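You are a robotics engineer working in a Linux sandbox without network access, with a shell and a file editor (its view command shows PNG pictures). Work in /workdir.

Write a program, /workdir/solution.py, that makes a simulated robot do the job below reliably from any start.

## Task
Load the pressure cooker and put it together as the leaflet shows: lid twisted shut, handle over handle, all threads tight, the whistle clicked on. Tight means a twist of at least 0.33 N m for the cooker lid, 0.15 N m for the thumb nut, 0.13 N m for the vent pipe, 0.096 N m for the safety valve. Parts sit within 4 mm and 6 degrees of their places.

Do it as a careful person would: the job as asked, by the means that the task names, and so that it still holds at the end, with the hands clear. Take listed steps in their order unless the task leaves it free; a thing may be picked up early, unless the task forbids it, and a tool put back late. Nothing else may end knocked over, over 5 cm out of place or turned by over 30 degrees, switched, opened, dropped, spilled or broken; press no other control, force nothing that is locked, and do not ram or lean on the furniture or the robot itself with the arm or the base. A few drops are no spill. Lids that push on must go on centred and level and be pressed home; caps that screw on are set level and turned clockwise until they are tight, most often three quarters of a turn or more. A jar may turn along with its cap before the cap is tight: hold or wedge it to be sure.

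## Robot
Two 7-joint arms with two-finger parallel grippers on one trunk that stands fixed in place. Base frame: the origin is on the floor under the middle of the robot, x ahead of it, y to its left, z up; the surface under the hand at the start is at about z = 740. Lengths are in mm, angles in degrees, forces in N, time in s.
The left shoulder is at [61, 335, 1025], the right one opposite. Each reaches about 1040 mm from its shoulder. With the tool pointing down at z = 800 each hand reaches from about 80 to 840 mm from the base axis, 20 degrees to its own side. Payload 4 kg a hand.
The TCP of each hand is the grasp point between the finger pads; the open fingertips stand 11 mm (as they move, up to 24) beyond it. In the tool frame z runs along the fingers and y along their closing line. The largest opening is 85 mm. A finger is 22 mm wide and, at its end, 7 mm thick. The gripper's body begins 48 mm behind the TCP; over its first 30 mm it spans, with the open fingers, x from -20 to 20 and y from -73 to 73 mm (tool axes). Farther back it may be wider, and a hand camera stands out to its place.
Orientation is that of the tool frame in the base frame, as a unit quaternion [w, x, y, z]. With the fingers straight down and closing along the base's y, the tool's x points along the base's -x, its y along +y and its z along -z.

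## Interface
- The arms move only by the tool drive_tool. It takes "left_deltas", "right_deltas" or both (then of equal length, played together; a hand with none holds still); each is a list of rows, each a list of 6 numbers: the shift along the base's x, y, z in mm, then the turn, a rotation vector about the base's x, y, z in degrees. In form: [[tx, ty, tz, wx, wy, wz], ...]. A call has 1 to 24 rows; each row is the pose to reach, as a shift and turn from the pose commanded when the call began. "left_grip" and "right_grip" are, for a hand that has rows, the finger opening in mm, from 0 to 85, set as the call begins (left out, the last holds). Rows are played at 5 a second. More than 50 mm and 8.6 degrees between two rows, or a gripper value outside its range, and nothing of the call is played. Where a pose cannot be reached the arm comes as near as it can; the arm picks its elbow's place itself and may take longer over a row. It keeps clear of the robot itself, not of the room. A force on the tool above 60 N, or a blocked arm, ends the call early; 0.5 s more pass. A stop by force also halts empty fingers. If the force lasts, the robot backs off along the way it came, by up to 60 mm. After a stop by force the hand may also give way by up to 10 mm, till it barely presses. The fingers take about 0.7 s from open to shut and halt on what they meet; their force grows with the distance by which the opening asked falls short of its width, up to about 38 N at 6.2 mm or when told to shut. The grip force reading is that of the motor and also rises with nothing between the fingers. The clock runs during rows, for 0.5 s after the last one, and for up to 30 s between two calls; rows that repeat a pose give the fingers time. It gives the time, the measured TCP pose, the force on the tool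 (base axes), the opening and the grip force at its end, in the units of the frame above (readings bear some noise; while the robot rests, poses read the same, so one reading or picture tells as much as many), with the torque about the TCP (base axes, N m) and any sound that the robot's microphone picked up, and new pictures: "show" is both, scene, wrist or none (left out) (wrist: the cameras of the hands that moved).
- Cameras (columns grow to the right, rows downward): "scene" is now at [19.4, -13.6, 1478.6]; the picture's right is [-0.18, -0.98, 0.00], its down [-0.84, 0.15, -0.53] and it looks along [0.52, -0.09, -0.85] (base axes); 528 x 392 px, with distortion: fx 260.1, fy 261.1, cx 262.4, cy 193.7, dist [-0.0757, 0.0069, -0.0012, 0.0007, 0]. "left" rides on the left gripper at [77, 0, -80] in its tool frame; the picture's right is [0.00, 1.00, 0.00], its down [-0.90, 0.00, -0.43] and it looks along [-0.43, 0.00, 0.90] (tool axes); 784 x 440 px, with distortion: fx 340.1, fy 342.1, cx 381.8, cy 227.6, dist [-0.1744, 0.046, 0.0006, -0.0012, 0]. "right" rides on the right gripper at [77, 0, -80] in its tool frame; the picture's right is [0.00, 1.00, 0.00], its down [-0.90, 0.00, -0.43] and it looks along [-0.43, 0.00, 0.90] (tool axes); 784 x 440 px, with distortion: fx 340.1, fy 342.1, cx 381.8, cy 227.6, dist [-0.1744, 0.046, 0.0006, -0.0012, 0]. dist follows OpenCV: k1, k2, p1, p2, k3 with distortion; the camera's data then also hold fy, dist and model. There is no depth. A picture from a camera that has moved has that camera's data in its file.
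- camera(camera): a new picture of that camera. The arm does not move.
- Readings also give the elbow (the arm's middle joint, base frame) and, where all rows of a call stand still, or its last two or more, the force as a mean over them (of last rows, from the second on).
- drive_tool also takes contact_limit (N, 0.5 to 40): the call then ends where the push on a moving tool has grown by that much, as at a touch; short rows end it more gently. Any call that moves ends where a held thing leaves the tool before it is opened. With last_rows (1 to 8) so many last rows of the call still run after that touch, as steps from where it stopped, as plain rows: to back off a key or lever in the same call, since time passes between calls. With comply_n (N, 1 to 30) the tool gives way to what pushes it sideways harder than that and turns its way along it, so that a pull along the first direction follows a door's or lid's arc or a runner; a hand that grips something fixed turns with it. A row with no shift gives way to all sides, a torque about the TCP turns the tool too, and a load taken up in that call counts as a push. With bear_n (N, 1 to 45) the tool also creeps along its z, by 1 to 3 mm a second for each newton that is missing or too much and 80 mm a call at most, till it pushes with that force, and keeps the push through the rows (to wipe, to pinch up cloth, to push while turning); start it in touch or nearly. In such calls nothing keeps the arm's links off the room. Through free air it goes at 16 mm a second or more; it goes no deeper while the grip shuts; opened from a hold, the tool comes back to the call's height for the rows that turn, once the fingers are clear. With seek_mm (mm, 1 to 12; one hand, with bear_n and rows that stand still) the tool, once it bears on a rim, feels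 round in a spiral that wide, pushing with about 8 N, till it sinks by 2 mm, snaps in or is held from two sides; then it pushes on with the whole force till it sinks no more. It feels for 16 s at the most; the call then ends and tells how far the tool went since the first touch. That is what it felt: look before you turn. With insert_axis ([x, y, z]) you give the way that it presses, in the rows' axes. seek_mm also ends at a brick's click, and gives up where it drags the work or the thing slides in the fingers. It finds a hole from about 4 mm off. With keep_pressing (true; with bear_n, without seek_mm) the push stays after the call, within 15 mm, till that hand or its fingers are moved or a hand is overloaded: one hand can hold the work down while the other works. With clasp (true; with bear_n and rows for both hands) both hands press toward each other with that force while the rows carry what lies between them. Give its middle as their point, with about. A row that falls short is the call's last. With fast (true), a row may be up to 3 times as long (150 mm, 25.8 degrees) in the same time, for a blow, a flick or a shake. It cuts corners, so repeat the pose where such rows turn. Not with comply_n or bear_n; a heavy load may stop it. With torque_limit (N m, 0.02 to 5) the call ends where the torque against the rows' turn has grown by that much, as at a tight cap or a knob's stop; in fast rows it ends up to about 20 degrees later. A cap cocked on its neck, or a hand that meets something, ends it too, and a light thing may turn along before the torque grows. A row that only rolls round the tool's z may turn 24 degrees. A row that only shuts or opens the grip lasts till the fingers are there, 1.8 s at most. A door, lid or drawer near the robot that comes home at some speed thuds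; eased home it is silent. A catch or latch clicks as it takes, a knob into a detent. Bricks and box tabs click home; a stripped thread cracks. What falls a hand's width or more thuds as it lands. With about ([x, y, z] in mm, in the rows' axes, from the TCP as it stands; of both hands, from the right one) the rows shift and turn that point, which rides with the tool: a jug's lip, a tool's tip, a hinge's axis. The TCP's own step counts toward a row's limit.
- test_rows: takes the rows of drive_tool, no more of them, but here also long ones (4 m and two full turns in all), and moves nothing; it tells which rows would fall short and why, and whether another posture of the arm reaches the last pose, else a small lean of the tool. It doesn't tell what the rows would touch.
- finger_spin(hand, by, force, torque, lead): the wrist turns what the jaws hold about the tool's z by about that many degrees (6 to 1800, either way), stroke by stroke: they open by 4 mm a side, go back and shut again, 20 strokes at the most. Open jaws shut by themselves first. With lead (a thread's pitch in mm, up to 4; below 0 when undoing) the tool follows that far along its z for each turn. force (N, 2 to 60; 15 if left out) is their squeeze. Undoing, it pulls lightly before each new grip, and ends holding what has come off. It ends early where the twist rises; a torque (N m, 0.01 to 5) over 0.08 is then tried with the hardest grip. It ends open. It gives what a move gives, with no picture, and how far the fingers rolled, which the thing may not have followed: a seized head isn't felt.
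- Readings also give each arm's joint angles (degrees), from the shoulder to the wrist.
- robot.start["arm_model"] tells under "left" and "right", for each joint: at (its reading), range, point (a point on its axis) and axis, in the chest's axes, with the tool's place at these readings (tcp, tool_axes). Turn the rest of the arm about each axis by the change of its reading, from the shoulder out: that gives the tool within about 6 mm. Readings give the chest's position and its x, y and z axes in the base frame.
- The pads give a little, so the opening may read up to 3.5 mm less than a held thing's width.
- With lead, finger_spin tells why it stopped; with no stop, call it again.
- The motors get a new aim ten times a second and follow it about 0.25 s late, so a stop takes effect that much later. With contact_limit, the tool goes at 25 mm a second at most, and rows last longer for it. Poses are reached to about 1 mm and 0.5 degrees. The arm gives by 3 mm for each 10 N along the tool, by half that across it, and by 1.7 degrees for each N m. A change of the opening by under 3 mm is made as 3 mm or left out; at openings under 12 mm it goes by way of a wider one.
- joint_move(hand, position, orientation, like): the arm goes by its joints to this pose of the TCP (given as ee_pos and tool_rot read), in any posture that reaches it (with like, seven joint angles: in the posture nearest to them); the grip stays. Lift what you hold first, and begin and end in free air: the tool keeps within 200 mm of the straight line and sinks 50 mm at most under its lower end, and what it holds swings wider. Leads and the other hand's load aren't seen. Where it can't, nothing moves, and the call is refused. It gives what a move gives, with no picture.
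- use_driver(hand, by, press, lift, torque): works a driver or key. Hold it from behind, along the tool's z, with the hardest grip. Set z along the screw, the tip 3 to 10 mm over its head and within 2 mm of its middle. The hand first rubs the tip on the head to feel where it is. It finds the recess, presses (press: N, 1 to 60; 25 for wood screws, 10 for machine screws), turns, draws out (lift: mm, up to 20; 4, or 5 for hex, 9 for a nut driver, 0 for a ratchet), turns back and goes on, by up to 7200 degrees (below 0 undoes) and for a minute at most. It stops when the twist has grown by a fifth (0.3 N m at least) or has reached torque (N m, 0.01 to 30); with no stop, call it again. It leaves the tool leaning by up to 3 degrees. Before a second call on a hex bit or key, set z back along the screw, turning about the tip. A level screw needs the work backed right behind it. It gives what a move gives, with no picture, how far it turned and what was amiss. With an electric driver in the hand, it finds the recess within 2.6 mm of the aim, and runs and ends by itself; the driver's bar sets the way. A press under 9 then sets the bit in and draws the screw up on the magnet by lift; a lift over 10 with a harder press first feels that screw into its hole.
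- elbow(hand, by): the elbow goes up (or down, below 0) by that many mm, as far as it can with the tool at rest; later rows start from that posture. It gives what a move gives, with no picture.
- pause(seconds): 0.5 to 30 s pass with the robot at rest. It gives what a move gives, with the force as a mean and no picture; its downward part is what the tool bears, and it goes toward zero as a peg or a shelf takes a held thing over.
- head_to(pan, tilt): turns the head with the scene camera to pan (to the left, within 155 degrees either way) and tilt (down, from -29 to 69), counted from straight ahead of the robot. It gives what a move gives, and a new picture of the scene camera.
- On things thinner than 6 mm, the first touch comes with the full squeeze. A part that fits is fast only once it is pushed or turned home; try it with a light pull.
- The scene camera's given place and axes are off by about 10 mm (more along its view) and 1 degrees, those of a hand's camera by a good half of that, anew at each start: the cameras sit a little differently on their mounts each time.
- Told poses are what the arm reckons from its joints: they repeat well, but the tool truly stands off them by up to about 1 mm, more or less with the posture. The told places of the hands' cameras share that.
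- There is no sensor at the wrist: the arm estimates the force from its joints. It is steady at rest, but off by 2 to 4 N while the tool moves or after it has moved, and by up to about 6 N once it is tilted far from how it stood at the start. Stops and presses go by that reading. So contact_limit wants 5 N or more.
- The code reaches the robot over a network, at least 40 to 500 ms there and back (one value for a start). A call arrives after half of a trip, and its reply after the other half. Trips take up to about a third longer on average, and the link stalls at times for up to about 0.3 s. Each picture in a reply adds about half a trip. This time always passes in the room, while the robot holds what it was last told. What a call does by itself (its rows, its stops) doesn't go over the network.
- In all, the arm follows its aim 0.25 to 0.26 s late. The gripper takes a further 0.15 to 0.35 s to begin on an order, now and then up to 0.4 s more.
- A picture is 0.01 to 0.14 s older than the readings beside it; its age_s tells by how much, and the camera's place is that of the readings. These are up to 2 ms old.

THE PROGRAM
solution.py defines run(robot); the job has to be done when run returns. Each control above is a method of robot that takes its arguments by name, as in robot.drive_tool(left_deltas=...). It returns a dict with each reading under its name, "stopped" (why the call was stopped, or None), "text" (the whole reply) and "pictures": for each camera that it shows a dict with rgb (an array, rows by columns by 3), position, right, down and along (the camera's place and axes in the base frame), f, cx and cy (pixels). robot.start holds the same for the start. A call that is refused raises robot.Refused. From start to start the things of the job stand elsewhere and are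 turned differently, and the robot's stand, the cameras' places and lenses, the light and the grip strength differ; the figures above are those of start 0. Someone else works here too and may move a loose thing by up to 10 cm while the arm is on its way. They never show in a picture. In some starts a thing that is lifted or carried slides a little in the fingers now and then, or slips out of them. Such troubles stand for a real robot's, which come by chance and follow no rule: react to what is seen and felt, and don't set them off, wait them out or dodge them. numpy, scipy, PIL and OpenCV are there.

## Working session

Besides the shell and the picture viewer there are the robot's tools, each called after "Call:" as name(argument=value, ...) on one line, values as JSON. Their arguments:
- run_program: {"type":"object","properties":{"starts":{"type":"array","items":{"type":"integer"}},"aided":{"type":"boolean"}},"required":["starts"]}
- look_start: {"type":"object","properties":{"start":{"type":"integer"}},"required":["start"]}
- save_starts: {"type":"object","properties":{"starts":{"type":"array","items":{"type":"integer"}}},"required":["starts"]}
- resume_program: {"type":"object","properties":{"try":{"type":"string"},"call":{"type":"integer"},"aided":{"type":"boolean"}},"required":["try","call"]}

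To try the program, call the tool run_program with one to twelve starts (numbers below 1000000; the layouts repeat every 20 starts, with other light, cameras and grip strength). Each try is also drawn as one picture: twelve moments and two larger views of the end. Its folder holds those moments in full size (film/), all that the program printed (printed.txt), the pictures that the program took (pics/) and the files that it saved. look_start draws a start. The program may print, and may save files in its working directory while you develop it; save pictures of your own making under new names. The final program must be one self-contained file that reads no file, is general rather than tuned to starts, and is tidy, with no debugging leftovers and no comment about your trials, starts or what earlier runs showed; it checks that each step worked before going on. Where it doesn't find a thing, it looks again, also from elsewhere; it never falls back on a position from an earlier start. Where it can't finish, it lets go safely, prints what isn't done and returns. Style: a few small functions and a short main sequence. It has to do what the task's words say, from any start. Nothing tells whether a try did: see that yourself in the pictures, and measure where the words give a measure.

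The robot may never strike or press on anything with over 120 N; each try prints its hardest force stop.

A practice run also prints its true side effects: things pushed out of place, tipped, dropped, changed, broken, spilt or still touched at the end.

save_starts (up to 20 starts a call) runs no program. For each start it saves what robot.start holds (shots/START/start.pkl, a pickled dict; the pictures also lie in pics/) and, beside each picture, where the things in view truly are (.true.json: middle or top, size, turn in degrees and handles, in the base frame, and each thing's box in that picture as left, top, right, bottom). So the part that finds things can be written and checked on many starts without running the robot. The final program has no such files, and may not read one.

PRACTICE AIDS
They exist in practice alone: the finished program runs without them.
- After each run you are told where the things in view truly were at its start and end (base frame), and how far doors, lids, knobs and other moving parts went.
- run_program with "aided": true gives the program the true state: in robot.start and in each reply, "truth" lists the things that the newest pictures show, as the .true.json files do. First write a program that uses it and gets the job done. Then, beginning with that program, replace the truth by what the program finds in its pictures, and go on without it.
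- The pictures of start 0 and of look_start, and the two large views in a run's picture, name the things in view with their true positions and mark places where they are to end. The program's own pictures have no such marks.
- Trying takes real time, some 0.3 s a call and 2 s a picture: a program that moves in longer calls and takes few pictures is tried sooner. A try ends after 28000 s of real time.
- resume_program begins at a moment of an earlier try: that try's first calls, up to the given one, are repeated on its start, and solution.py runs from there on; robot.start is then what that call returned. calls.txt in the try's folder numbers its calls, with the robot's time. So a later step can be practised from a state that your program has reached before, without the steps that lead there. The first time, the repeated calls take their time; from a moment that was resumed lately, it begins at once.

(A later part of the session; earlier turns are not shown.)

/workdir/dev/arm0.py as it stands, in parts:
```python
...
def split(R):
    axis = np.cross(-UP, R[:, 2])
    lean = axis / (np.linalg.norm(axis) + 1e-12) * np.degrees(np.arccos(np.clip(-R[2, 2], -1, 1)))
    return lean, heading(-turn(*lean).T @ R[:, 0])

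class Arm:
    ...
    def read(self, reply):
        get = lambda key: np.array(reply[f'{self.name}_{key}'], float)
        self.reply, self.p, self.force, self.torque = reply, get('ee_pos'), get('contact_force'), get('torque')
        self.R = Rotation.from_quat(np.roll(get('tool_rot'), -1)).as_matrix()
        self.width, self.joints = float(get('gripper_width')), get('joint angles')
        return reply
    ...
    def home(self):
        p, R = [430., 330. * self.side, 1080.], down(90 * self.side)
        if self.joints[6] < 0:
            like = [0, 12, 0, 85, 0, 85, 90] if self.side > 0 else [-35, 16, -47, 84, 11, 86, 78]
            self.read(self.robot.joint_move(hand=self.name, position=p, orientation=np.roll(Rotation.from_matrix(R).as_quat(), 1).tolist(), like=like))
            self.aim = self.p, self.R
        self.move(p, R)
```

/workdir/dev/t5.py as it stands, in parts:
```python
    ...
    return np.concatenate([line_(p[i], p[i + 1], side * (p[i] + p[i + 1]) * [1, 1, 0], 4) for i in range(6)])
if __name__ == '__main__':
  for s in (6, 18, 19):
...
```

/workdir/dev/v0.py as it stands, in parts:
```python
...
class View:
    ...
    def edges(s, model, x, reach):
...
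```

```bash
cd /workdir/dev; cat > p1_geo.py <<'E'
"""Loads a pressure cooker and puts it together with two arms and their hand cameras.

Poses are 4x4 matrices in the base frame (mm, degrees). A part's frame lies in the middle of its
bottom. A hand's frame lies at its TCP, with z up when the fingers point down, y along the closing
line and the camera on the -x side.
"""
import cv2
import numpy as np
from numpy.linalg import inv, norm
from scipy.spatial.transform import Rotation

TABLE, TRAY, TRAVEL = 740., 744., 990.
REACH, WRIST, FINGERTIP = 726., 309.5, 23.5
CAMERA = np.array([-77., 0., 80.])
FLIP = np.diag([-1., 1., -1.])


class Trouble(Exception):
    """A step went wrong."""


# ---------------------------------------------------------------- geometry

def pose(x=0., y=0., z=0., rx=0., ry=0., rz=0.):
    T = np.eye(4)
    T[:3, :3], T[:3, 3] = cv2.Rodrigues(np.radians([rx, ry, rz]))[0], (x, y, z)
    return T


def apply(T, points):
    return np.asarray(points, float) @ T[:3, :3].T + T[:3, 3]


def rotvec(R):
    return Rotation.from_matrix(R).as_rotvec(degrees=True)


def heading(v):
    return np.degrees(np.arctan2(v[1], v[0]))


def wrap(angle, period=360.):
    return (angle + period / 2) % period - period / 2


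def lean(T):
    """The turn about a level axis that takes the vertical to T's z."""
    axis = np.cross([0, 0, 1], T[:3, 2])
    return axis / (norm(axis) + 1e-12) * np.degrees(np.arccos(np.clip(T[2, 2], -1, 1)))


def yaw(T):
    return heading(pose(0, 0, 0, *-lean(T))[:3, :3] @ T[:3, 0])


def level(T, z=None, facing=None):
    """T set upright, at another height or heading if these are given."""
    return pose(T[0, 3], T[1, 3], T[2, 3] if z is None else z, rz=yaw(T) if facing is None else facing)


def apart(A, B):
    return norm(A[:2, 3] - B[:2, 3])

E
cat > p2_shapes.py <<'E'

# ---------------------------------------------------------------- what the parts look like
# An edge is a row of point, tangent and the side from which it shows (zero: from any side).

def ring(r, z, side=0, at=(0, 0)):
    a = np.linspace(0, 2 * np.pi, int(14 + r), endpoint=False)
    c, s, o = np.cos(a), np.sin(a), 0 * a
    return np.c_[r * c + at[0], r * s + at[1], o + z, -s, c, o, side * c, side * s, o]


def outline(corners, z, side=0, gap=4.):
    """The edges along a chain of corners that runs counter-clockwise."""
    rows = []
    for a, b in zip(np.array(corners[:-1], float), np.array(corners[1:], float)):
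        n = max(3, int(norm(b - a) / gap))
        tx, ty = (b - a) / norm(b - a)
        rows += [[*(a + (b - a) * (i + .5) / n), z, tx, ty, 0, side * ty, -side * tx, 0] for i in range(n)]
    return np.array(rows)


def bar(x0, x1, half, z, side=0):
    return outline([(x0, -half), (x1, -half), (x1, half), (x0, half), (x0, -half)], z, side)


def hexagon(z, side=0):
    return outline([11.26 * np.array([np.cos(a), np.sin(a)]) for a in np.radians(range(-30, 331, 60))], z, side)


def moved(T, edges):
    return np.c_[apply(T, edges[:, :3]), edges[:, 3:6] @ T[:3, :3].T, edges[:, 6:] @ T[:3, :3].T]


class Shape:
    """Edges, and patches (colour, points that have it, points that have not).

    A shape that is not round repeats after period degrees and has a round core to be found by first.
    """

    def __init__(self, edges, *patches, period=0, core=None):
        self.edges, self.patches, self.period, self.core = np.vstack(edges), patches, period, core or self
        self.size = norm(self.edges[:, :2], axis=1).max()


RED, YELLOW, DARK, PALE, GREY = range(5)
SKIRT = [ring(91.3, 16, -1), ring(75, 18), ring(57, 27)]
BOSS = (-35.3, 35.3)
SPOKES = [moved(pose(rz=a), outline([(50, 4), (4, 4), (4, 50)], 5)) for a in (0, 90, 180, 270)]
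GRIP_BAR = [bar(-75.7, 75.7, 13.7, 12, -1), bar(-75.7, 75.7, 13.7, 0, 1)]
POT_HANDLE = outline([(95, -13), (195, -13), (195, 13), (95, 13)], 106)
POT_DARK = DARK, bar(105, 185, 6, 108), np.r_[outline([(105, -22), (190, -22)], 108), outline([(190, 22), (105, 22)], 108)]
POT_RIM = [ring(87, 125, -1), ring(75, 130)]
SEALED_RIM = [ring(86.8, 131, -1), ring(78.6, 131), ring(75, 130)]

POT = Shape([*POT_RIM, POT_HANDLE], POT_DARK, period=360, core=Shape(POT_RIM))
SEALED_POT = Shape([*SEALED_RIM, POT_HANDLE], POT_DARK, period=360, core=Shape(SEALED_RIM))
TRIVET = Shape([ring(54.3, 16), *SPOKES], period=90, core=Shape([ring(54.3, 16)]))
DAL = Shape([ring(54.5, 42)], (YELLOW, ring(35, 26), ring(64, 42)))
RICE = Shape([ring(54.5, 42)], (PALE, ring(35, 26), ring(64, 42)), (GREY, ring(35, 26), ring(64, 42)))
COVER = Shape([ring(55.3, 7), ring(11, 25)], (PALE, ring(40, 7), ring(64, 7)))
GASKET = Shape([ring(86.6, 6, -1), ring(86.6, 0, 1), ring(78.6, 6, 1), ring(78.6, 0, -1)],
               (DARK, ring(82.6, 4), np.r_[ring(72, 4), ring(94, 4)]))
LID = Shape([*SKIRT, ring(14, 39), ring(12, 28.5, 0, BOSS), bar(42, 128, 12, 30.5)], period=360, core=Shape(SKIRT))
HANDLE = Shape([*GRIP_BAR, ring(3.2, 12, 0, (-62, 0)), ring(3.2, 12, 0, (-12, 0))],
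               (DARK, bar(-68, 68, 7, 12), bar(-84, 84, 21, 6)), period=360,
               core=Shape([ring(13.7, 12)[:1]], (DARK, ring(8, 12), ring(26, 6))))
NUT = Shape([ring(12, 12, -1), ring(12, 0, 1), ring(3, 12)], (YELLOW, ring(7.5, 12), np.r_[ring(18, 6), ring(1, 12)]))
WASHER = Shape([ring(12, 2.4, -1), ring(12, 0, 1), ring(4.25, 2.4, 1)], (RED, ring(8, 2.4), np.r_[ring(16, 2), ring(1, 2)]))
VALVE_CAP = RED, np.r_[ring(1, 15.5), ring(5, 15.5)], ring(12, 12)
VALVE_BODY = YELLOW, ring(9, 11), ring(17, 6)
VALVE = Shape([hexagon(12, -1), hexagon(0, 1), ring(8, 15.5, -1)], VALVE_CAP, VALVE_BODY, period=60,
              core=Shape([ring(8, 15.5)], VALVE_CAP, VALVE_BODY))
VENT_BODY = GREY, np.r_[ring(7, 12), ring(2, 30)], ring(18, 4)
VENT = Shape([hexagon(12, -1), hexagon(0, 1), ring(8, 14.5, 1), ring(4, 32, -1)], VENT_BODY, period=60,
             core=Shape([ring(10.3, 12, -1), ring(10.3, 0, 1), ring(4, 32, -1)], VENT_BODY))
WHISTLE = Shape([ring(11.5, 33, -1), ring(13, 0, 1)], (DARK, np.r_[ring(2, 33), ring(8, 33)], ring(19, 28)))

E
cat > p3_vis.py <<'E'

# ---------------------------------------------------------------- seeing

class View:
    """A picture from a hand's camera; mount corrects the told place of the camera."""

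    def __init__(self, picture, mount):
        self.lens, self.told = picture, np.eye(4)
        self.told[:3, :3] = Rotation.from_matrix(np.c_[picture['right'], picture['down'], picture['along']]).as_matrix()
        self.told[:3, 3] = picture['position']
        self.pose = self.told @ mount
        rgb = cv2.GaussianBlur(picture['rgb'].astype(np.float32), (0, 0), .7) + 4
        self.image = np.sqrt(rgb / 255)
        self.free = np.zeros(rgb.shape[:2], np.uint8)
        self.free[6:-6, 6:-6] = 1
        (r, g, b), top, low = cv2.split(rgb), rgb.max(2), rgb.min(2)
        self.colours = np.array([np.clip((r - np.maximum(g, b)) / top, .2, .5) / .25,
                                 np.clip((np.minimum(r, g) - b) / top, .05, .4) / .25,
                                 -np.log(top) / .5, np.log(low) / .4, -np.clip((top - low) / top, .05, .3) / .1])
        gx, gy = (cv2.Sobel(self.image, -1, *d, scale=1 / 8) for d in ((1, 0), (0, 1)))
        self.grain = np.dstack([(gx * gx - gy * gy).sum(2), (2 * gx * gy).sum(2)])
        self.grain /= (gx * gx + gy * gy).sum(2)[..., None] + .012 ** 2

    def local(self, points):
        return (points - self.pose[:3, 3]) @ self.pose[:3, :3]

    def pixels(self, local):
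        depth = np.maximum(local[..., 2], 1)
        x, y = local[..., 0] / depth, local[..., 1] / depth
        k1, k2, p1, p2, k3 = map(float, self.lens['dist'])
        r = np.minimum(x * x + y * y, 3)
        g = 1 + r * (k1 + r * (k2 + r * k3))
        return np.stack([self.lens['f'] * (x * g + 2 * p1 * x * y + p2 * (r + 2 * x * x)) + self.lens['cx'],
                         self.lens['fy'] * (y * g + p1 * (r + 2 * y * y) + 2 * p2 * x * y) + self.lens['cy']], -1)

    def project(self, points):
        return self.pixels(self.local(points))

    def index(self, uv):
        rows, columns = self.free.shape
        return (uv[..., 1] + .5).clip(0, rows - 1).astype(int), (uv[..., 0] + .5).clip(0, columns - 1).astype(int)

    def hide(self, points, margin=3):
        """Marks what lies behind these points' hull as hidden."""
        hull = cv2.convexHull(self.project(points).round().astype(np.int32))
        cv2.fillConvexPoly(self.free, hull, 0)
        cv2.polylines(self.free, [hull], True, 0, 2 * margin)

    def hide_fingers(self, hand, width):
        half = width / 2
        tip = 13 * (half / 42.5) ** 2.3 - 24
        for s in (-1, 1):
            self.hide(apply(hand, [(x, s * y, z) for x in (-11, 11) for y in (half, half + 8) for z in (tip, tip + 40)]))
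            self.hide(apply(hand, [(x, s * y, z) for x in (-19, 19)
                                   for y, z in ((half, tip + 38), (half + 27, tip + 38), (10, 55), (75, 55))]))

    def match(self, shape, T, shifts, blur=1.):
        """How well the shape fits at T, shifted by each of the shifts: 0 to 1."""
        shifts = (shifts @ self.pose[:3, :3]).astype(np.float32)[:, None]

        def sample(rows, most):
            rows = moved(T, rows[::1 + len(rows) // most])
            local = self.local(rows[:, :3]).astype(np.float32) + shifts
            at = self.index(self.pixels(local))
            shows = self.free[at] * (-(local * (rows[:, 6:] @ self.pose[:3, :3])).sum(2) >= 0)
            return rows, local, at, shows / np.maximum(shows.sum(1, keepdims=True), .3 * len(rows))

        if getattr(self, 'blur', None) != blur:
            self.blur, self.blurred = blur, cv2.GaussianBlur(self.grain, (0, 0), blur) * np.hypot(1, blur / 1.4)
        rows, local, at, weight = sample(shape.edges, 90)
        t = rows[:, 3:6] @ self.pose[:3, :3]
        u, v = (t[:, i] - t[:, 2] * local[..., i] / local[..., 2] for i in (0, 1))
        grain = self.blurred[at]
        score = (weight * (grain[..., 0] * (v * v - u * u) - grain[..., 1] * 2 * u * v) / (u * u + v * v + 1e-6)).sum(1)
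        score = .2 + .8 * score.clip(0, 1)
        for colour, inside, outside in shape.patches:
            (*_, a, wa), (*_, b, wb) = sample(inside, 24), sample(outside, 24)
            seen = wa.sum(1) * wb.sum(1)
            contrast = (self.colours[colour][a] * wa).sum(1) * wb.sum(1) - (self.colours[colour][b] * wb).sum(1) * wa.sum(1)
            score = score * (.3 + .7 * seen * np.tanh(1.5 * contrast.clip(0)))
        return score

    def search(self, shape, T, radius):
        """The best place of the shape within radius of T, in T's plane, and its score."""
        scale = self.lens['f'] / norm(self.local(T[:3, 3]))
        step = max(np.clip(shape.size / 25, 1.2, 2.5), 1.6 / scale)
        blur = max(1., .6 * step * scale)
        grid = np.mgrid[-radius:radius + .1:step, -radius:radius + .1:step].reshape(2, -1).T
        shifts = grid[norm(grid, axis=1) <= radius] @ T[:3, :2].T
        scores = np.concatenate([self.match(shape.core, T, part, blur) for part in np.array_split(shifts, 1 + len(shifts) // 5000)])
        shifts = shifts[np.argsort(-scores)[:200]]
        turns = np.arange(0, shape.period or 1, np.degrees(1.5 * step / shape.size))
        scores = np.array([self.match(shape, T @ pose(rz=a), shifts, blur) for a in turns])
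        i, j = np.unravel_index(scores.argmax(), scores.shape)
        return pose(*shifts[j]) @ T @ pose(rz=turns[i]), scores[i, j]

    def trace(self, edges, T, reach):
        """For the edge points that show: the points, the pixels of the picture's edges near them, normals, weights."""
        rows = moved(T, edges)
        uv = self.project(rows[:, :3])
        keep = (self.free[self.index(uv)] > 0) & (((self.pose[:3, 3] - rows[:, :3]) * rows[:, 6:]).sum(1) >= 0)
        if not keep.any():
            return edges[keep, :3], uv[keep], uv[keep], np.zeros(0)
        rows, uv = rows[keep], uv[keep]
        along = self.project(rows[:, :3] + .1 * rows[:, 3:6]) - uv
        along /= norm(along, axis=1, keepdims=True)
        normal = along[:, ::-1] * [1, -1]
        d = np.arange(-reach - 1, reach + 1.01, .5)
        line = uv[:, None] + d[:, None] * normal[:, None]
        profile = sum(cv2.remap(self.image, (line + k * along[:, None]).astype(np.float32), None, cv2.INTER_CUBIC)
                      for k in (-1.5, 0, 1.5)) / 3
        slope = norm(profile[:, 2:] - profile[:, :-2], axis=2)
        before, here, after, d = slope[:, :-2], slope[:, 1:-1], slope[:, 2:], d[2:-2]
        peaks = here * (here >= before) * (here >= after) * np.exp(-.7 * (d / reach) ** 2)
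        best = np.arange(len(uv)), peaks.argmax(1)
        fine = (before - after)[best] / np.minimum((before - 2 * here + after)[best], -1e-6)
        offset = d[best[1]] + .25 * fine.clip(-1, 1)
        return edges[keep, :3], uv + offset[:, None] * normal, normal, (peaks[best] / .03 - .25).clip(0, 1)

    def misses(self, T, points, uv, normal, weight):
        return ((self.project(apply(T, points)) - uv) * normal).sum(1)


def solve(errors, weight, x, spread, scale, rounds=4):
    """Robust least squares: makes errors(x) small while x stays within about spread of zero."""
    for _ in range(rounds):
        e = errors(x)
        J = np.array([errors(x + .01 * unit) - e for unit in np.eye(len(x))]).T / .01
        w = weight / (1 + (e / scale) ** 2)
        x = x - np.linalg.solve(J.T @ (w[:, None] * J) + np.diag(spread ** -2.), J.T @ (w * e) + x / spread ** 2)
    return x


def refine(views, shape, T, spread=(5, 5, 2, 1, 1, 5), pivot=None, reaches=(6, 3, 2)):
    """Fits the shape's edges to the views, from T on; gives the pose and the share of edges that were met.

    spread tells how far it may shift along and turn about the axes of pivot (T itself, if none).
    """
    pivot = T if pivot is None else pivot
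    offset, x = inv(pivot) @ T, np.zeros(6)
    for reach in reaches:
        traces = [view.trace(shape.edges, pivot @ pose(*x) @ offset, reach) for view in views]
        weight = np.concatenate([trace[3] for trace in traces])

        def errors(x):
            T = pivot @ pose(*x) @ offset
            return np.concatenate([view.misses(T, *trace) for view, trace in zip(views, traces)])

        x = solve(errors, weight, x, np.array(spread, float), reach / 4)
    met = ((weight > .2) & (abs(errors(x)) < 1.2)).sum() / max(len(weight), .3 * len(shape.edges) * len(views))
    return pivot @ pose(*x) @ offset, met

E
cat > h.py <<'E'
import pickle,time,sys,os
for f in ('p1_geo','p2_shapes','p3_vis'): exec(open(f'/workdir/dev/{f}.py').read())
np.set_printoptions(precision=1, suppress=True, linewidth=200)
SH={'pressure cooker':POT,'ring trivet':TRIVET,'dal pan':DAL,'rice pan':RICE,'pan cover':COVER,'gasket':GASKET,'cooker lid':LID,'lid handle':HANDLE,'thumb nut':NUT,'fibre washer':WASHER,'safety valve':VALVE,'vent pipe':VENT,'whistle weight':WHISTLE}
def tpose(t):
    n=t['name']; a=t['yaw']+90; z=t['foot_top_z'][0]
    if n=='lid handle': z=t['centre'][2]-6
    return pose(*t['centre'][:2],z,rz=a)@pose({'pressure cooker':-53.5,'cooker lid':-18}.get(n,0))
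def oldmount(h,s):
    f=f'/workdir/dev/mount_{h}{s}.pkl'
    return pose(*pickle.load(open(f,'rb'))) if os.path.exists(f) else None
def load(f,mount):
    p,t=pickle.load(open('/workdir/runs/'+f+'.pkl','rb'))
    v=View(p,mount); P,R=p['tcp']; H=np.eye(4); H[:3,:3]=R@FLIP; H[:3,3]=P; v.hand=H; v.hide_fingers(H,p['width'])
    return v,t
def draw(v,items,sc=2,crop=None,mask=True):
    im=v.lens['rgb'][...,::-1].copy()
    if mask: im[(cv2.morphologyEx(v.free,cv2.MORPH_GRADIENT,np.ones((2,2),np.uint8))>0)]=(255,0,255)
    im=cv2.resize(im,None,fx=sc,fy=sc,interpolation=cv2.INTER_CUBIC)
    for sh,T in items:
        pts=v.trace(sh.edges,T,2)[0]
        for p in (v.project(apply(T,pts))+.5)*sc-.5: cv2.circle(im,tuple(np.round(p*16).astype(int)),14,(0,255,0),-1,cv2.LINE_AA,4)
    if crop is not None:
        c=(v.project(crop[0])*sc).astype(np.float32); im=cv2.getRectSubPix(im,crop[1],tuple(c))
    return im
def sheet(ims,cols,name='a'):
    while len(ims)%cols: ims.append(ims[0]*0)
    cv2.imwrite(f'/workdir/pics/{name}.png',np.vstack([np.hstack(ims[i:i+cols]) for i in range(0,len(ims),cols)]))
E
cat > u1.py <<'E'
from h import *
res={}
for s in (0,6,18,19,7):
  for h in ('left','right'):
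    m=oldmount(h,s)
    if m is None: continue
    for nm in ('high','cal0','cal2','cal4','pot0'):
        v,T=load(f'007_start{s}/{h}_{nm}',m)
        for t in T:
            n=t['name']
            if n not in SH: continue
            sh=SH[n]; P=tpose(t)
            if v.free[v.index(v.project(apply(P,sh.edges[:,:3])))].mean()<.7: continue
            t0=time.time(); Q,sc=v.search(sh,pose(20,-30)@level(P,facing=17),110); dt=time.time()-t0
            Q2,met=refine([v],sh,Q,(5,5,.5,.5,.5,5))
            P=min((tpose(u) for u in T if u['name']==n),key=lambda P:apart(P,Q2))
            e=apart(P,Q2); ey=wrap(yaw(Q2)-yaw(P),sh.period) if sh.period else 0
            res.setdefault(n,[]).append((e,abs(ey),sc,met,dt))
            if e>3 or abs(ey)>6: print(s,h,nm,n,'err %.1f yaw %.1f sc %.2f met %.2f'%(e,ey,sc,met))
for n,a in res.items():
    a=np.array(a); f=lambda x:' '.join('%.2f'%k for k in np.percentile(x,[0,50,100]))
    print(f'{n:16s}{len(a):3d} err',f(a[:,0]),'| yaw',f(a[:,1]),'| sc',f(a[:,2]),'| met',f(a[:,3]),'| t %.2f'%a[:,4].mean())
E
time python3 u1.py
```

```text
0 left high safety valve err 2.5 yaw -29.7 sc 0.84 met 0.90
0 left cal0 safety valve err 2.0 yaw -24.0 sc 0.90 met 0.80
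0 left cal2 safety valve err 1.0 yaw -28.4 sc 0.92 met 0.86
0 left cal4 safety valve err 0.6 yaw -26.0 sc 0.89 met 0.90
0 left pot0 thumb nut err 4.0 yaw 0.0 sc 0.86 met 0.34
0 left pot0 safety valve err 0.2 yaw -27.2 sc 0.69 met 0.97
0 right high dal pan err 3.1 yaw 0.0 sc 0.98 met 0.94
0 right high vent pipe err 1.6 yaw -21.1 sc 0.65 met 0.74
0 right cal0 dal pan err 3.7 yaw 0.0 sc 0.98 met 0.93
0 right cal2 dal pan err 3.4 yaw 0.0 sc 0.98 met 0.84
0 right pot0 dal pan err 3.3 yaw 0.0 sc 0.98 met 0.79
0 right pot0 vent pipe err 73.8 yaw -17.2 sc 0.62 met 0.81
6 left high lid handle err 24.0 yaw -179.2 sc 0.55 met 0.63
6 left high safety valve err 1.5 yaw 22.7 sc 0.68 met 1.00
6 left cal0 safety valve err 0.8 yaw 19.3 sc 0.87 met 0.90
6 left cal2 safety valve err 0.5 yaw -28.0 sc 0.90 met 0.93
6 left cal4 lid handle err 72.0 yaw 6.7 sc 0.50 met 0.25
6 left cal4 safety valve err 0.5 yaw -29.4 sc 0.88 met 0.77
6 left pot0 lid handle err 48.1 yaw -176.6 sc 0.69 met 0.52
6 left pot0 cooker lid err 2.0 yaw 178.5 sc 0.67 met 0.72
6 left pot0 safety valve err 1.0 yaw 22.1 sc 0.62 met 1.00
6 right high vent pipe err 70.8 yaw 13.8 sc 0.76 met 0.84
6 right cal0 rice pan err 3.5 yaw 0.0 sc 0.87 met 0.81
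6 right cal2 rice pan err 4.2 yaw 0.0 sc 0.90 met 0.77
6 right cal4 rice pan err 3.9 yaw 0.0 sc 0.90 met 0.78
6 right pot0 dal pan err 4.7 yaw 0.0 sc 0.98 met 0.74
6 right pot0 gasket err 3.8 yaw 0.0 sc 0.83 met 0.85
6 right pot0 vent pipe err 78.0 yaw -17.8 sc 0.60 met 0.88
6 right pot0 whistle weight err 5.0 yaw 0.0 sc 0.88 met 0.76
18 left high safety valve err 1.7 yaw 28.5 sc 0.86 met 0.73
18 left cal0 safety valve err 2.1 yaw -22.5 sc 0.80 met 0.93
18 left cal2 safety valve err 1.7 yaw 26.4 sc 0.78 met 0.93
18 left cal4 lid handle err 5.4 yaw -179.3 sc 0.74 met 0.62
18 left cal4 safety valve err 1.6 yaw -24.3 sc 0.82 met 0.90
18 left pot0 thumb nut err 11.3 yaw 0.0 sc 0.78 met 0.72
18 left pot0 safety valve err 2.0 yaw -23.2 sc 0.64 met 0.90
19 left high safety valve err 2.6 yaw -26.6 sc 0.83 met 1.00
19 left cal0 safety valve err 0.6 yaw 26.5 sc 0.92 met 0.87
19 left cal2 safety valve err 0.3 yaw 28.2 sc 0.92 met 0.80
19 left cal4 safety valve err 0.4 yaw -22.8 sc 0.89 met 0.97
19 left pot0 thumb nut err 3.9 yaw 0.0 sc 0.68 met 0.68
19 left pot0 safety valve err 1.6 yaw -22.7 sc 0.65 met 0.90
19 right high vent pipe err 73.6 yaw 7.5 sc 0.64 met 0.58
19 right cal0 dal pan err 3.0 yaw 0.0 sc 0.98 met 0.93
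19 right cal0 vent pipe err 1.9 yaw 26.7 sc 0.68 met 0.84
19 right cal2 vent pipe err 73.6 yaw 6.7 sc 0.64 met 0.66
19 right pot0 pressure cooker err 0.1 yaw -101.0 sc 0.97 met 0.84
19 right pot0 vent pipe err 71.4 yaw 9.3 sc 0.62 met 0.66
7 left high safety valve err 0.7 yaw -25.2 sc 0.82 met 1.00
7 left cal0 safety valve err 0.9 yaw 29.9 sc 0.88 met 0.97
7 left cal2 safety valve err 0.5 yaw 26.0 sc 0.91 met 0.97
7 left cal4 safety valve err 0.0 yaw 26.8 sc 0.91 met 0.97
7 left pot0 pan cover err 3.0 yaw 0.0 sc 0.85 met 0.84
7 left pot0 lid handle err 8.0 yaw -179.1 sc 0.60 met 0.39
7 left pot0 fibre washer err 5.9 yaw 0.0 sc 0.69 met 0.86
7 left pot0 fibre washer err 6.0 yaw 0.0 sc 0.68 met 0.86
7 left pot0 cooker lid err 4.7 yaw -0.6 sc 0.68 met 0.79
7 left pot0 thumb nut err 4.2 yaw 0.0 sc 0.68 met 0.77
7 left pot0 thumb nut err 4.1 yaw 0.0 sc 0.71 met 0.74
7 left pot0 safety valve err 5.0 yaw -19.4 sc 0.66 met 0.93
fibre washer     46 err 0.12 0.74 5.98 | yaw 0.00 0.00 0.00 | sc 0.60 0.89 0.94 | met 0.74 0.91 1.00 | t 0.13
cooker lid       18 err 0.31 0.91 4.70 | yaw 0.03 0.34 178.47 | sc 0.67 0.85 0.92 | met 0.72 0.81 0.94 | t 0.29
thumb nut        46 err 0.23 1.21 11.32 | yaw 0.00 0.00 0.00 | sc 0.67 0.92 0.94 | met 0.34 0.77 1.00 | t 0.13
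safety valve     25 err 0.04 0.98 4.99 | yaw 19.26 26.04 29.86 | sc 0.62 0.86 0.92 | met 0.73 0.93 1.00 | t 0.10
pan cover        16 err 0.10 0.72 3.05 | yaw 0.00 0.00 0.00 | sc 0.85 1.00 1.00 | met 0.84 0.92 0.99 | t 0.05
pressure cooker   8 err 0.14 0.99 2.81 | yaw 0.54 1.33 101.02 | sc 0.89 0.97 0.99 | met 0.82 0.85 0.87 | t 0.74
ring trivet      14 err 0.48 1.30 2.39 | yaw 0.09 0.39 0.53 | sc 0.78 1.00 1.00 | met 0.81 0.89 0.98 | t 0.07
dal pan          14 err 0.07 2.58 4.70 | yaw 0.00 0.00 0.00 | sc 0.98 0.98 0.98 | met 0.40 0.78 0.94 | t 0.06
rice pan         13 err 0.56 2.47 4.22 | yaw 0.00 0.00 0.00 | sc 0.78 0.88 0.94 | met 0.68 0.78 0.94 | t 0.08
gasket           12 err 0.46 1.41 3.78 | yaw 0.00 0.00 0.00 | sc 0.83 0.98 0.99 | met 0.77 0.88 0.98 | t 0.06
vent pipe         8 err 1.60 72.52 77.97 | yaw 6.74 15.46 26.67 | sc 0.60 0.64 0.76 | met 0.58 0.77 0.88 | t 0.05
whistle weight   12 err 1.14 1.78 4.96 | yaw 0.00 0.00 0.00 | sc 0.71 0.90 1.00 | met 0.50 0.54 1.00 | t 0.05
lid handle        6 err 0.33 15.99 72.00 | yaw 0.74 177.83 179.27 | sc 0.50 0.65 0.74 | met 0.25 0.57 0.91 | t 0.23
real	0m36.918s
user	0m36.441s
sys	0m0.338s
```

```bash
cd /workdir/dev; sed -i 's/range(-30, 331, 60)/range(0, 361, 60)/' p2_shapes.py; cat > u2.py <<'E'
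from h import *
ims=[]
for s,h,nm,n in [(6,'left','high','lid handle'),(6,'left','cal4','lid handle'),(18,'left','cal4','lid handle'),(6,'left','handle','lid handle'),(6,'right','cal2','rice pan'),(0,'right','cal2','dal pan'),(19,'right','pot0','pressure cooker'),(6,'left','pot1','pressure cooker'),(6,'right','pipe','vent pipe'),(6,'right','weight','whistle weight'),(19,'right','cal2','vent pipe'),(0,'right','trivet','ring trivet')]:
    v,T=load(f'007_start{s}/{h}_{nm}',oldmount(h,s))
    P=[tpose(t) for t in T if t['name']==n][0]
    Q,met=refine([v],SH[n],P,(5,5,.5,.5,.5,5))
    sc=520/(2.6*max(SH[n].size,20)*v.lens['f']/norm(v.local(P[:3,3]+[0,0,SH[n].edges[:,2].max()])))*(1.5 if 'pressure' in n else 1)
    print(n,sc,met)
    ims.append(draw(v,[(SH[n],Q)],sc,(apply(P,[50*('pressure' in n),0,SH[n].edges[:,2].max()*.8]),(520,440))))
sheet(ims,3)
E
python3 u2.py
```

```text
lid handle 3.26412162919753 0.9666666666666667
lid handle 2.1982226223530485 0.6416666666666667
lid handle 2.445236270901513 0.9545454545454546
lid handle 1.3929193518190401 0.9916666666666667
rice pan 2.7575452404284686 0.8301886792452831
dal pan 2.4645939999363415 0.8382352941176471
pressure cooker 1.0097980629223366 0.8333333333333334
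pressure cooker 0.8650565309169345 0.971830985915493
vent pipe 4.755542185816183 0.8108108108108109
whistle weight 4.727181137595231 0.8846153846153846
vent pipe 9.473289887135547 0.8947368421052632
ring trivet 2.0770106511182185 0.8269230769230769
```

View /workdir/pics/a.png

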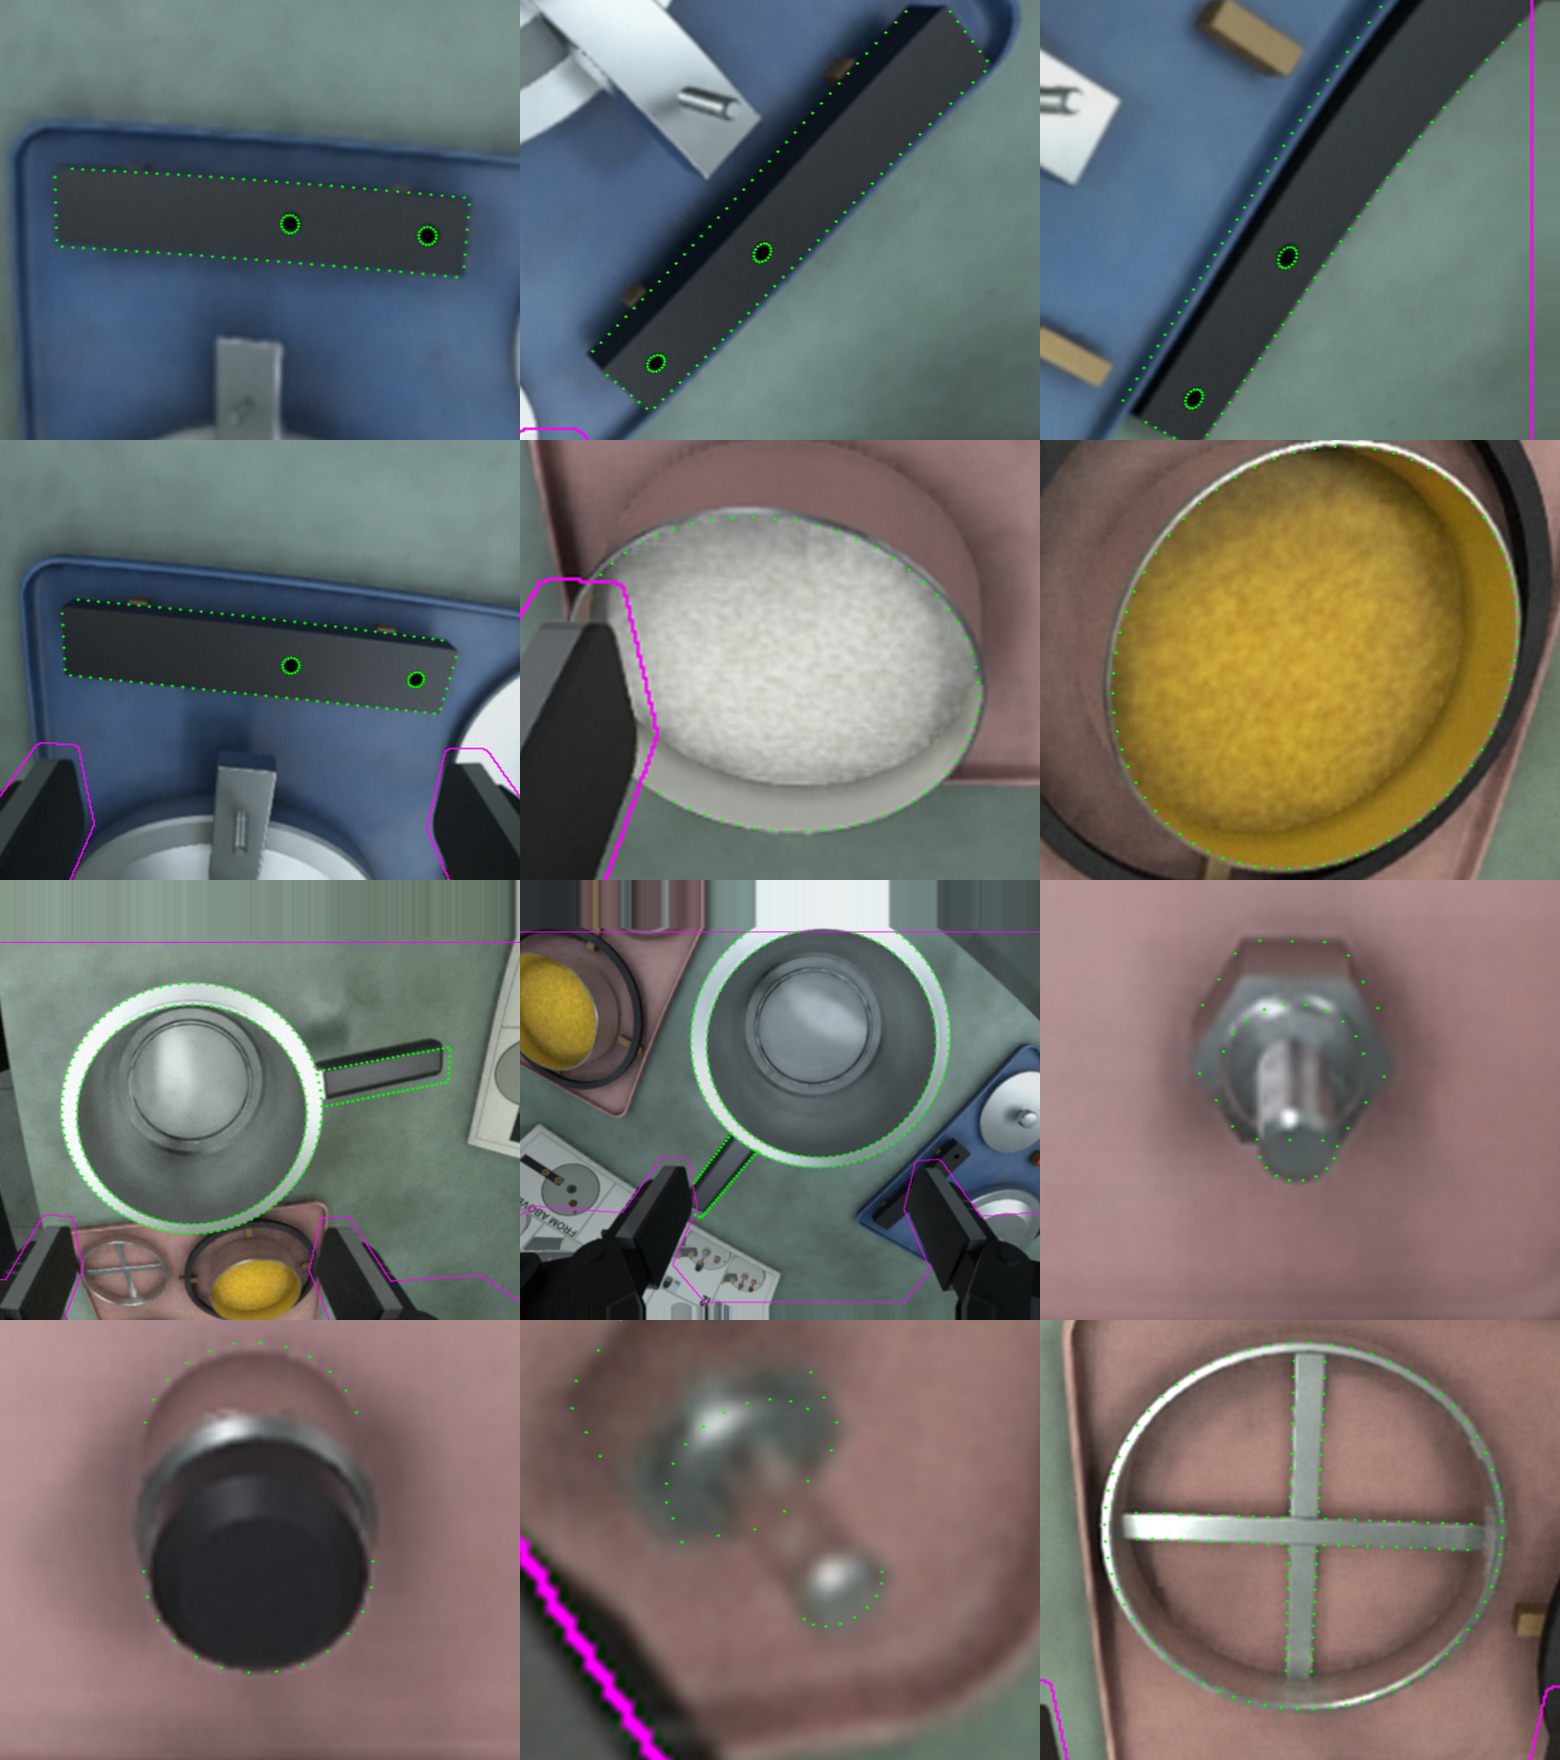

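```bash
cd /workdir/dev; cat > p4_cal.py <<'E'

def calibrate(views, shapes, places):
    """Finds how the camera truly sits on its hand from several views of some parts; also gives the share of edges met."""
    spread = np.array([6, 6, 9, .7, .7, .7] + [20, 20, 1.5, .7, .7, 8] * len(shapes))
    x = np.zeros(len(spread))

    def placed(x):
        for view in views:
            view.pose = view.told @ pose(*x[:6])
        return [T @ pose(*d) for T, d in zip(places, x[6:].reshape(-1, 6))]

    def errors(x):
        now = placed(x)
        return np.concatenate([view.misses(now[i], *trace) for view, i, trace in traces])

    for reach in (45, 15, 6, 3, 2):
        traces = []
        for i, (shape, T) in enumerate(zip(shapes, placed(x))):
            middle = np.tile([0, 0, np.median(shape.edges[:, 2])], (2, 1))
            for view in views:
                if reach < 10:
                    traces.append((view, i, view.trace(shape.edges, T, reach)))
                    continue
                found, score = view.search(shape.core if shape.core.patches else shape, T, reach)
                traces.append((view, i, (middle, view.project(apply(found, middle)), np.eye(2), np.full(2, score ** 4))))
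        weight = np.concatenate([trace[3] for *_, trace in traces])
        x = solve(errors, weight, x, spread, reach / 4, rounds=5)
    return pose(*x[:6]), placed(x), ((weight > .2) & (abs(errors(x)) < 1.2)).mean()

E
sed -i "s/'p3_vis')/'p3_vis','p4_cal')/" h.py
python3 - <<'E'
import re
p='/workdir/dev/p3_vis.py'; s=open(p).read()
s=s.replace("""        shifts = shifts[np.argsort(-scores)[:200]]
        turns = np.arange(0, shape.period or 1, np.degrees(1.5 * step / shape.size))
""","""        turns = np.arange(0, shape.period or 1, np.degrees(1.5 * step / shape.size))
        shifts = shifts[np.argsort(-scores)[:min(len(shifts) // 6 + 1, 1000)]]
""")
open(p,'w').write(s)
E
cat > u3.py <<'E'
from h import *
NAMES={'left':['pan cover','cooker lid','safety valve'],'right':['ring trivet','dal pan','rice pan','gasket','whistle weight']}
for s in (0,6,18,19,7,12):
  for h in ('left','right'):
    try: L=[load(f'007_start{s}/{h}_cal{i}',np.eye(4)) for i in range(7)]
    except Exception as e: continue
    V=[l[0] for l in L]; T={t['name']:t for l in L for t in l[1]}
    P=[tpose(T[n]) for n in NAMES[h]]; t0=time.time()
    m,Q,met=calibrate(V,[SH[n] for n in NAMES[h]],[pose(12,-10)@p for p in P])
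    o=oldmount(h,s)
    print(s,h,m[:3,3],rotvec(m[:3,:3]).round(2).tolist(),'met %.2f t %.1f'%(met,time.time()-t0),'| old',None if o is None else (o[:3,3],rotvec(o[:3,:3]).round(2).tolist()))
    print('     ',*[(q-p)[:3,3] for p,q in zip(P,Q)])
    pickle.dump(m,open(f'm_{h}{s}.pkl','wb'))
E
time python3 u3.py
```

```text
0 left [-3.8  0.7  3.5] [0.31, -0.33, 0.16] met 0.78 t 3.9 | old (array([-4. ,  0.2,  4.7]), [0.23, -0.3, 0.2])
      [0.2 0.4 0.2] [ 0.9  0.7 -0. ] [-0.   0.4  0.3]
0 right [ 1.  -2.2 -5.4] [-0.24, -0.19, -0.1] met 0.68 t 2.5 | old (array([ 0.3, -3.1, -3.5]), [-0.42, 0.04, -0.68])
      [ 1.1  0.9 -1.1] [ 3.1 -1.6  3.2] [-0.8 -2.3  1. ] [ 4.8 -3.6  1. ] [ 0.3 -1.8 -0.2]
6 left [-1.1  6.3  5.4] [-0.06, -0.04, -0.3] met 0.82 t 2.9 | old (array([-1. ,  6.3,  6.5]), [-0.03, 0.01, -0.6])
      [-0.3  0.2  1.1] [ 1.2 -0.8  0.7] [ 0.5 -0.1 -0.1]
6 right [-4.2 -1.1  9. ] [-0.03, -0.09, 0.14] met 0.85 t 2.4 | old (array([-4.7, -0.7,  9.2]), [0.03, 0.01, 0.17])
      [-0.8 -0.6 -0.6] [ 0.4 -1.8  1.7] [-1.2 -1.7  2.2] [-0.  -1.   1.5] [-0.2 -1.  -0.3]
18 left [3.1 4.  4.8] [-0.17, -0.01, -0.2] met 0.79 t 2.8 | old (array([2.8, 4.1, 5.7]), [-0.19, 0.03, -0.1])
      [ 0.6 -0.   0.7] [0.2 0.8 0.5] [ 1.2  0.1 -0.4]
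18 right [-0.2  5.6  0.7] [0.38, 0.31, 0.41] met 0.73 t 2.3 | old None
      [-0.2  0.9 -0.7] [1.8 0.  3. ] [-1.6 -1.9  4.3] [ 0.9 -1.1 -1.9] [ 1.2 -1.8 -0.3]
19 left [ 5.  -1.9 15.8] [0.36, 0.35, 0.01] met 0.83 t 2.9 | old (array([ 5. , -2.4, 16.2]), [0.21, 0.34, 0.1])
      [-0.1 -0.2  0.4] [ 0.5 -0.  -0. ] [-0.1 -0.  -1.1]
19 right [-4.1  0.6  3.4] [-0.65, -0.44, -0.18] met 0.85 t 2.4 | old (array([-3.9,  1.4,  0.8]), [-0.57, -0.5, -0.36])
      [ 2.  -0.7  0.5] [ 0.2 -1.3  1. ] [1.1 0.9 1. ] [ 0.1 -0.3  1. ] [-0.1  1.  -0.9]
7 left [ 6.  -0.2  4.7] [0.1, -0.66, 0.43] met 0.83 t 3.1 | old (array([6.4, 0.2, 6.2]), [0.19, -0.7, -0.04])
      [-1.6 -0.1 -0.6] [ 0.  -1.2 -1.4] [-0.3 -0.3 -1.5]
7 right [  8.4  -3.2 -17.2] [-0.35, -0.25, 0.46] met 0.85 t 2.5 | old None
      [ 1.  -1.1 -0.6] [ 0.7 -1.8  0.3] [ 0.2 -0.3  0.5] [ 0.1 -0.7  0.2] [ 0.1 -0.  -1.4]
12 left [-2.9 -2.9 -8.6] [-0.11, 0.42, 0.63] met 0.82 t 2.8 | old None
      [0.1 0.7 0. ] [ 0.1  0.9 -0.3] [-0.1  0.8 -1.1]
12 right [ -1.8  -6.3 -11.3] [-0.76, -0.76, 0.43] met 0.85 t 2.3 | old None
      [ 0.4  0.4 -0.4] [ 1.6 -1.4  1.4] [-0.9 -0.6  0.9] [ 0.5 -0.6  1.5] [-1.5  0.4 -0.6]
real	0m38.182s
user	0m44.430s
sys	0m0.486s
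```

```bash
cd /workdir/dev; cat > dims.py <<'E'
from h import *
from scipy.optimize import least_squares
def nring(r,z,side=0,at=(0,0),n=40):
    m=ring(n-14,z,side); m[:,:2]=m[:,:2]*r/(n-14)+at; return m
def nline(a,b,z,side=0,n=12):
    return outline([a,b],z,side,gap=norm(np.subtract(a,b))/(n+.5))
def dimfit(sets,mod,q0,spread=(3,3,.01,.01,.01,2),reaches=(4,3,2,2),prior=.02):
    """sets: (views, T). joint fit of the dims q and the poses"""
    q0=np.array(q0,float); n=len(q0); z=np.r_[q0,np.zeros(6*len(sets))]; sp=np.tile(spread,len(sets))
    for reach in reaches:
        tr=[]
        for k,(V,T) in enumerate(sets):
            e=mod(z[:n]); Tk=T@pose(*z[n+6*k:n+6*k+6])
            for v in V:
                rows=moved(Tk,e); uv=v.project(rows[:,:3])
                keep=(v.free[v.index(uv)]>0)&(((v.pose[:3,3]-rows[:,:3])*rows[:,6:]).sum(1)>=0)
                tr.append((k,v,keep,v.trace(e,Tk,reach)))
        def res(z):
            e=mod(z[:n]); Ts=[T@pose(*z[n+6*k:n+6*k+6]) for k,(V,T) in enumerate(sets)]
            return np.concatenate([t[3]*v.misses(Ts[k],e[keep,:3],*t[1:]) for k,v,keep,t in tr]+[(z[:n]-q0)*prior,z[n:]/sp*.5])
        o=least_squares(res,z,loss='cauchy',f_scale=.5,max_nfev=8,x_scale='jac'); z=o.x
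    return z[:n].round(2).tolist(),'med %.2f'%np.median(abs(o.fun[:-len(z)]))
def sets(name,h,names,starts=(6,19,7,12)):
    out=[]
    for s in starts:
        m=pickle.load(open(f'm_{h}{s}.pkl','rb')); L=[]
        for n in names:
            try: L.append(load(f'007_start{s}/{h}_{n}',m))
            except FileNotFoundError: pass
        P=[[tpose(t) for t in T if t['name']==name] for v,T in L]
        ok=[i for i,p in enumerate(P) if p]
        if not ok: continue
        P0=P[ok[-1]][0]
        out.append(([L[i][0] for i in ok if min(apart(p,P0) for p in P[i])<1.5],P0))
    return out
if __name__=='__main__':
    for s in (0,18):
        for i in range(7):
            T=pickle.load(open(f'/workdir/runs/007_start{s}/right_cal{i}.pkl','rb'))[1]
            print(s,i,[(t['name'][:4],t['centre']) for t in T if t['name'] in('dal pan','gasket','rice pan')])
    C=[f'cal{i}' for i in range(1,7)]
    S=sets('dal pan','right',C+['dal']); print('dal',dimfit(S,lambda q:nring(*q),[54.5,42]))
    S=sets('rice pan','right',C+['rice']); print('rice',dimfit(S,lambda q:nring(*q),[54.5,42]))
    print(' food',dimfit(S,lambda q:nring(*q,-1),[53,25]))
    S=sets('ring trivet','right',C+['trivet']); print('triv',dimfit(S,lambda q:nring(*q),[54.3,16]))
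    print(' cross',dimfit(S,lambda q:np.vstack([moved(pose(rz=a),np.r_[nline((48,q[0]),(8,q[0]),q[1]),nline((8,-q[0]),(48,-q[0]),q[1])]) for a in (0,90,180,270)]),[4,5]))
    S=sets('gasket','right',C+['dal']); print('gask',dimfit(S,lambda q:np.r_[nring(q[0],q[2],-1),nring(q[0],q[3],1),nring(q[1],q[2],1),nring(q[1],q[3],-1)],[86.6,78.6,6,0]))
    S=sets('whistle weight','right',C+['weight','pipe']); print('whis',dimfit(S,lambda q:nring(*q,-1),[11.5,33]),dimfit(S,lambda q:nring(*q,1),[13,0]),dimfit(S,lambda q:nring(*q,1),[13,20]))
    S=sets('vent pipe','right',C+['weight','pipe']); print('vent',dimfit(S,lambda q:nring(*q),[4,32]),dimfit(S,lambda q:hexagon(q[1])*np.r_[q[0],q[0],np.ones(7)],[1,12]))
    S=sets('pan cover','left',C+['cover']); print('cover',dimfit(S,lambda q:np.r_[nring(q[0],q[1]),nring(q[2],q[3],-1)],[55.3,7,11,25]))
    S=sets('pressure cooker','left',['pot0','pot1'])+sets('pressure cooker','right',['pot0','pot1'])
    print('pot',dimfit(S,lambda q:np.r_[nring(q[0],q[1],-1),nring(q[2],q[3])],[87,125,75,130]))
    print(' handle',dimfit(S,lambda q:np.r_[nring(87,125,-1),nring(75,130),nline((100,-q[0]),(180,-q[0]),q[1],-1),nline((180,q[0]),(100,q[0]),q[1],-1),nline((100,-q[0]),(180,-q[0]),q[2],1),nline((180,q[0]),(100,q[0]),q[2],1),nline((q[3],-8),(q[3],8),q[1],0,5)],[12,106,92,192],reaches=(8,5,3,2)))
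E
time python3 dims.py
```

```text
0 0 [('dal ', [512.0, -334.0, 765.0]), ('rice', [355.0, -461.0, 765.0]), ('gask', [512.0, -334.0, 755.0])]
0 1 [('dal ', [512.0, -334.0, 765.0]), ('rice', [355.0, -461.0, 765.0]), ('gask', [512.0, -334.0, 755.0])]
0 2 [('dal ', [512.0, -334.0, 765.0]), ('rice', [355.0, -461.0, 765.0]), ('gask', [512.0, -334.0, 755.0])]
0 3 [('dal ', [512.0, -334.0, 765.0]), ('rice', [355.0, -461.0, 765.0]), ('gask', [512.0, -334.0, 755.0])]
0 4 [('dal ', [512.0, -334.0, 765.0]), ('rice', [355.0, -461.0, 765.0]), ('gask', [512.0, -334.0, 755.0])]
0 5 [('dal ', [512.0, -334.0, 765.0]), ('rice', [355.0, -461.0, 765.0]), ('gask', [512.0, -334.0, 755.0])]
0 6 [('dal ', [512.0, -334.0, 765.0]), ('rice', [355.0, -461.0, 765.0]), ('gask', [512.0, -334.0, 755.0])]
18 0 [('dal ', [591.0, -257.0, 765.0]), ('rice', [435.0, -385.0, 765.0]), ('gask', [591.0, -257.0, 755.0])]
18 1 [('dal ', [591.0, -257.0, 765.0]), ('rice', [435.0, -385.0, 765.0]), ('gask', [591.0, -257.0, 755.0])]
18 2 [('dal ', [591.0, -257.0, 765.0]), ('rice', [435.0, -385.0, 765.0]), ('gask', [591.0, -257.0, 755.0])]
18 3 [('dal ', [591.0, -257.0, 765.0]), ('rice', [435.0, -385.0, 765.0]), ('gask', [591.0, -257.0, 755.0])]
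18 4 [('dal ', [591.0, -257.0, 765.0]), ('rice', [435.0, -385.0, 765.0]), ('gask', [591.0, -257.0, 755.0])]
18 5 [('dal ', [591.0, -257.0, 765.0]), ('rice', [435.0, -385.0, 765.0]), ('gask', [591.0, -257.0, 755.0])]
18 6 [('dal ', [591.0, -257.0, 765.0]), ('rice', [435.0, -385.0, 765.0]), ('gask', [591.0, -257.0, 755.0])]
dal ([55.0, 43.2], 'med 0.49')
rice ([54.92, 42.77], 'med 0.54')
 food ([54.35, 24.35], 'med 0.30')
triv ([54.21, 15.89], 'med 0.75')
 cross ([3.93, 4.79], 'med 0.31')
gask ([86.45, 78.48, 7.16, 1.68], 'med 0.41')
whis ([10.43, 31.46], 'med 0.29') ([13.15, 1.56], 'med 0.20') ([12.0, 23.17], 'med 0.35')
vent ([3.63, 31.96], 'med 0.40') ([1.02, 13.05], 'med 0.25')
cover ([55.45, 7.52, 10.66, 25.18], 'med 0.31')
pot ([87.23, 125.31, 74.97, 129.79], 'med 0.50')
 handle ([13.07, 98.21, 86.94, 194.87], 'med 0.33')
real	0m24.739s
user	0m34.057s
sys	0m1.495s
```

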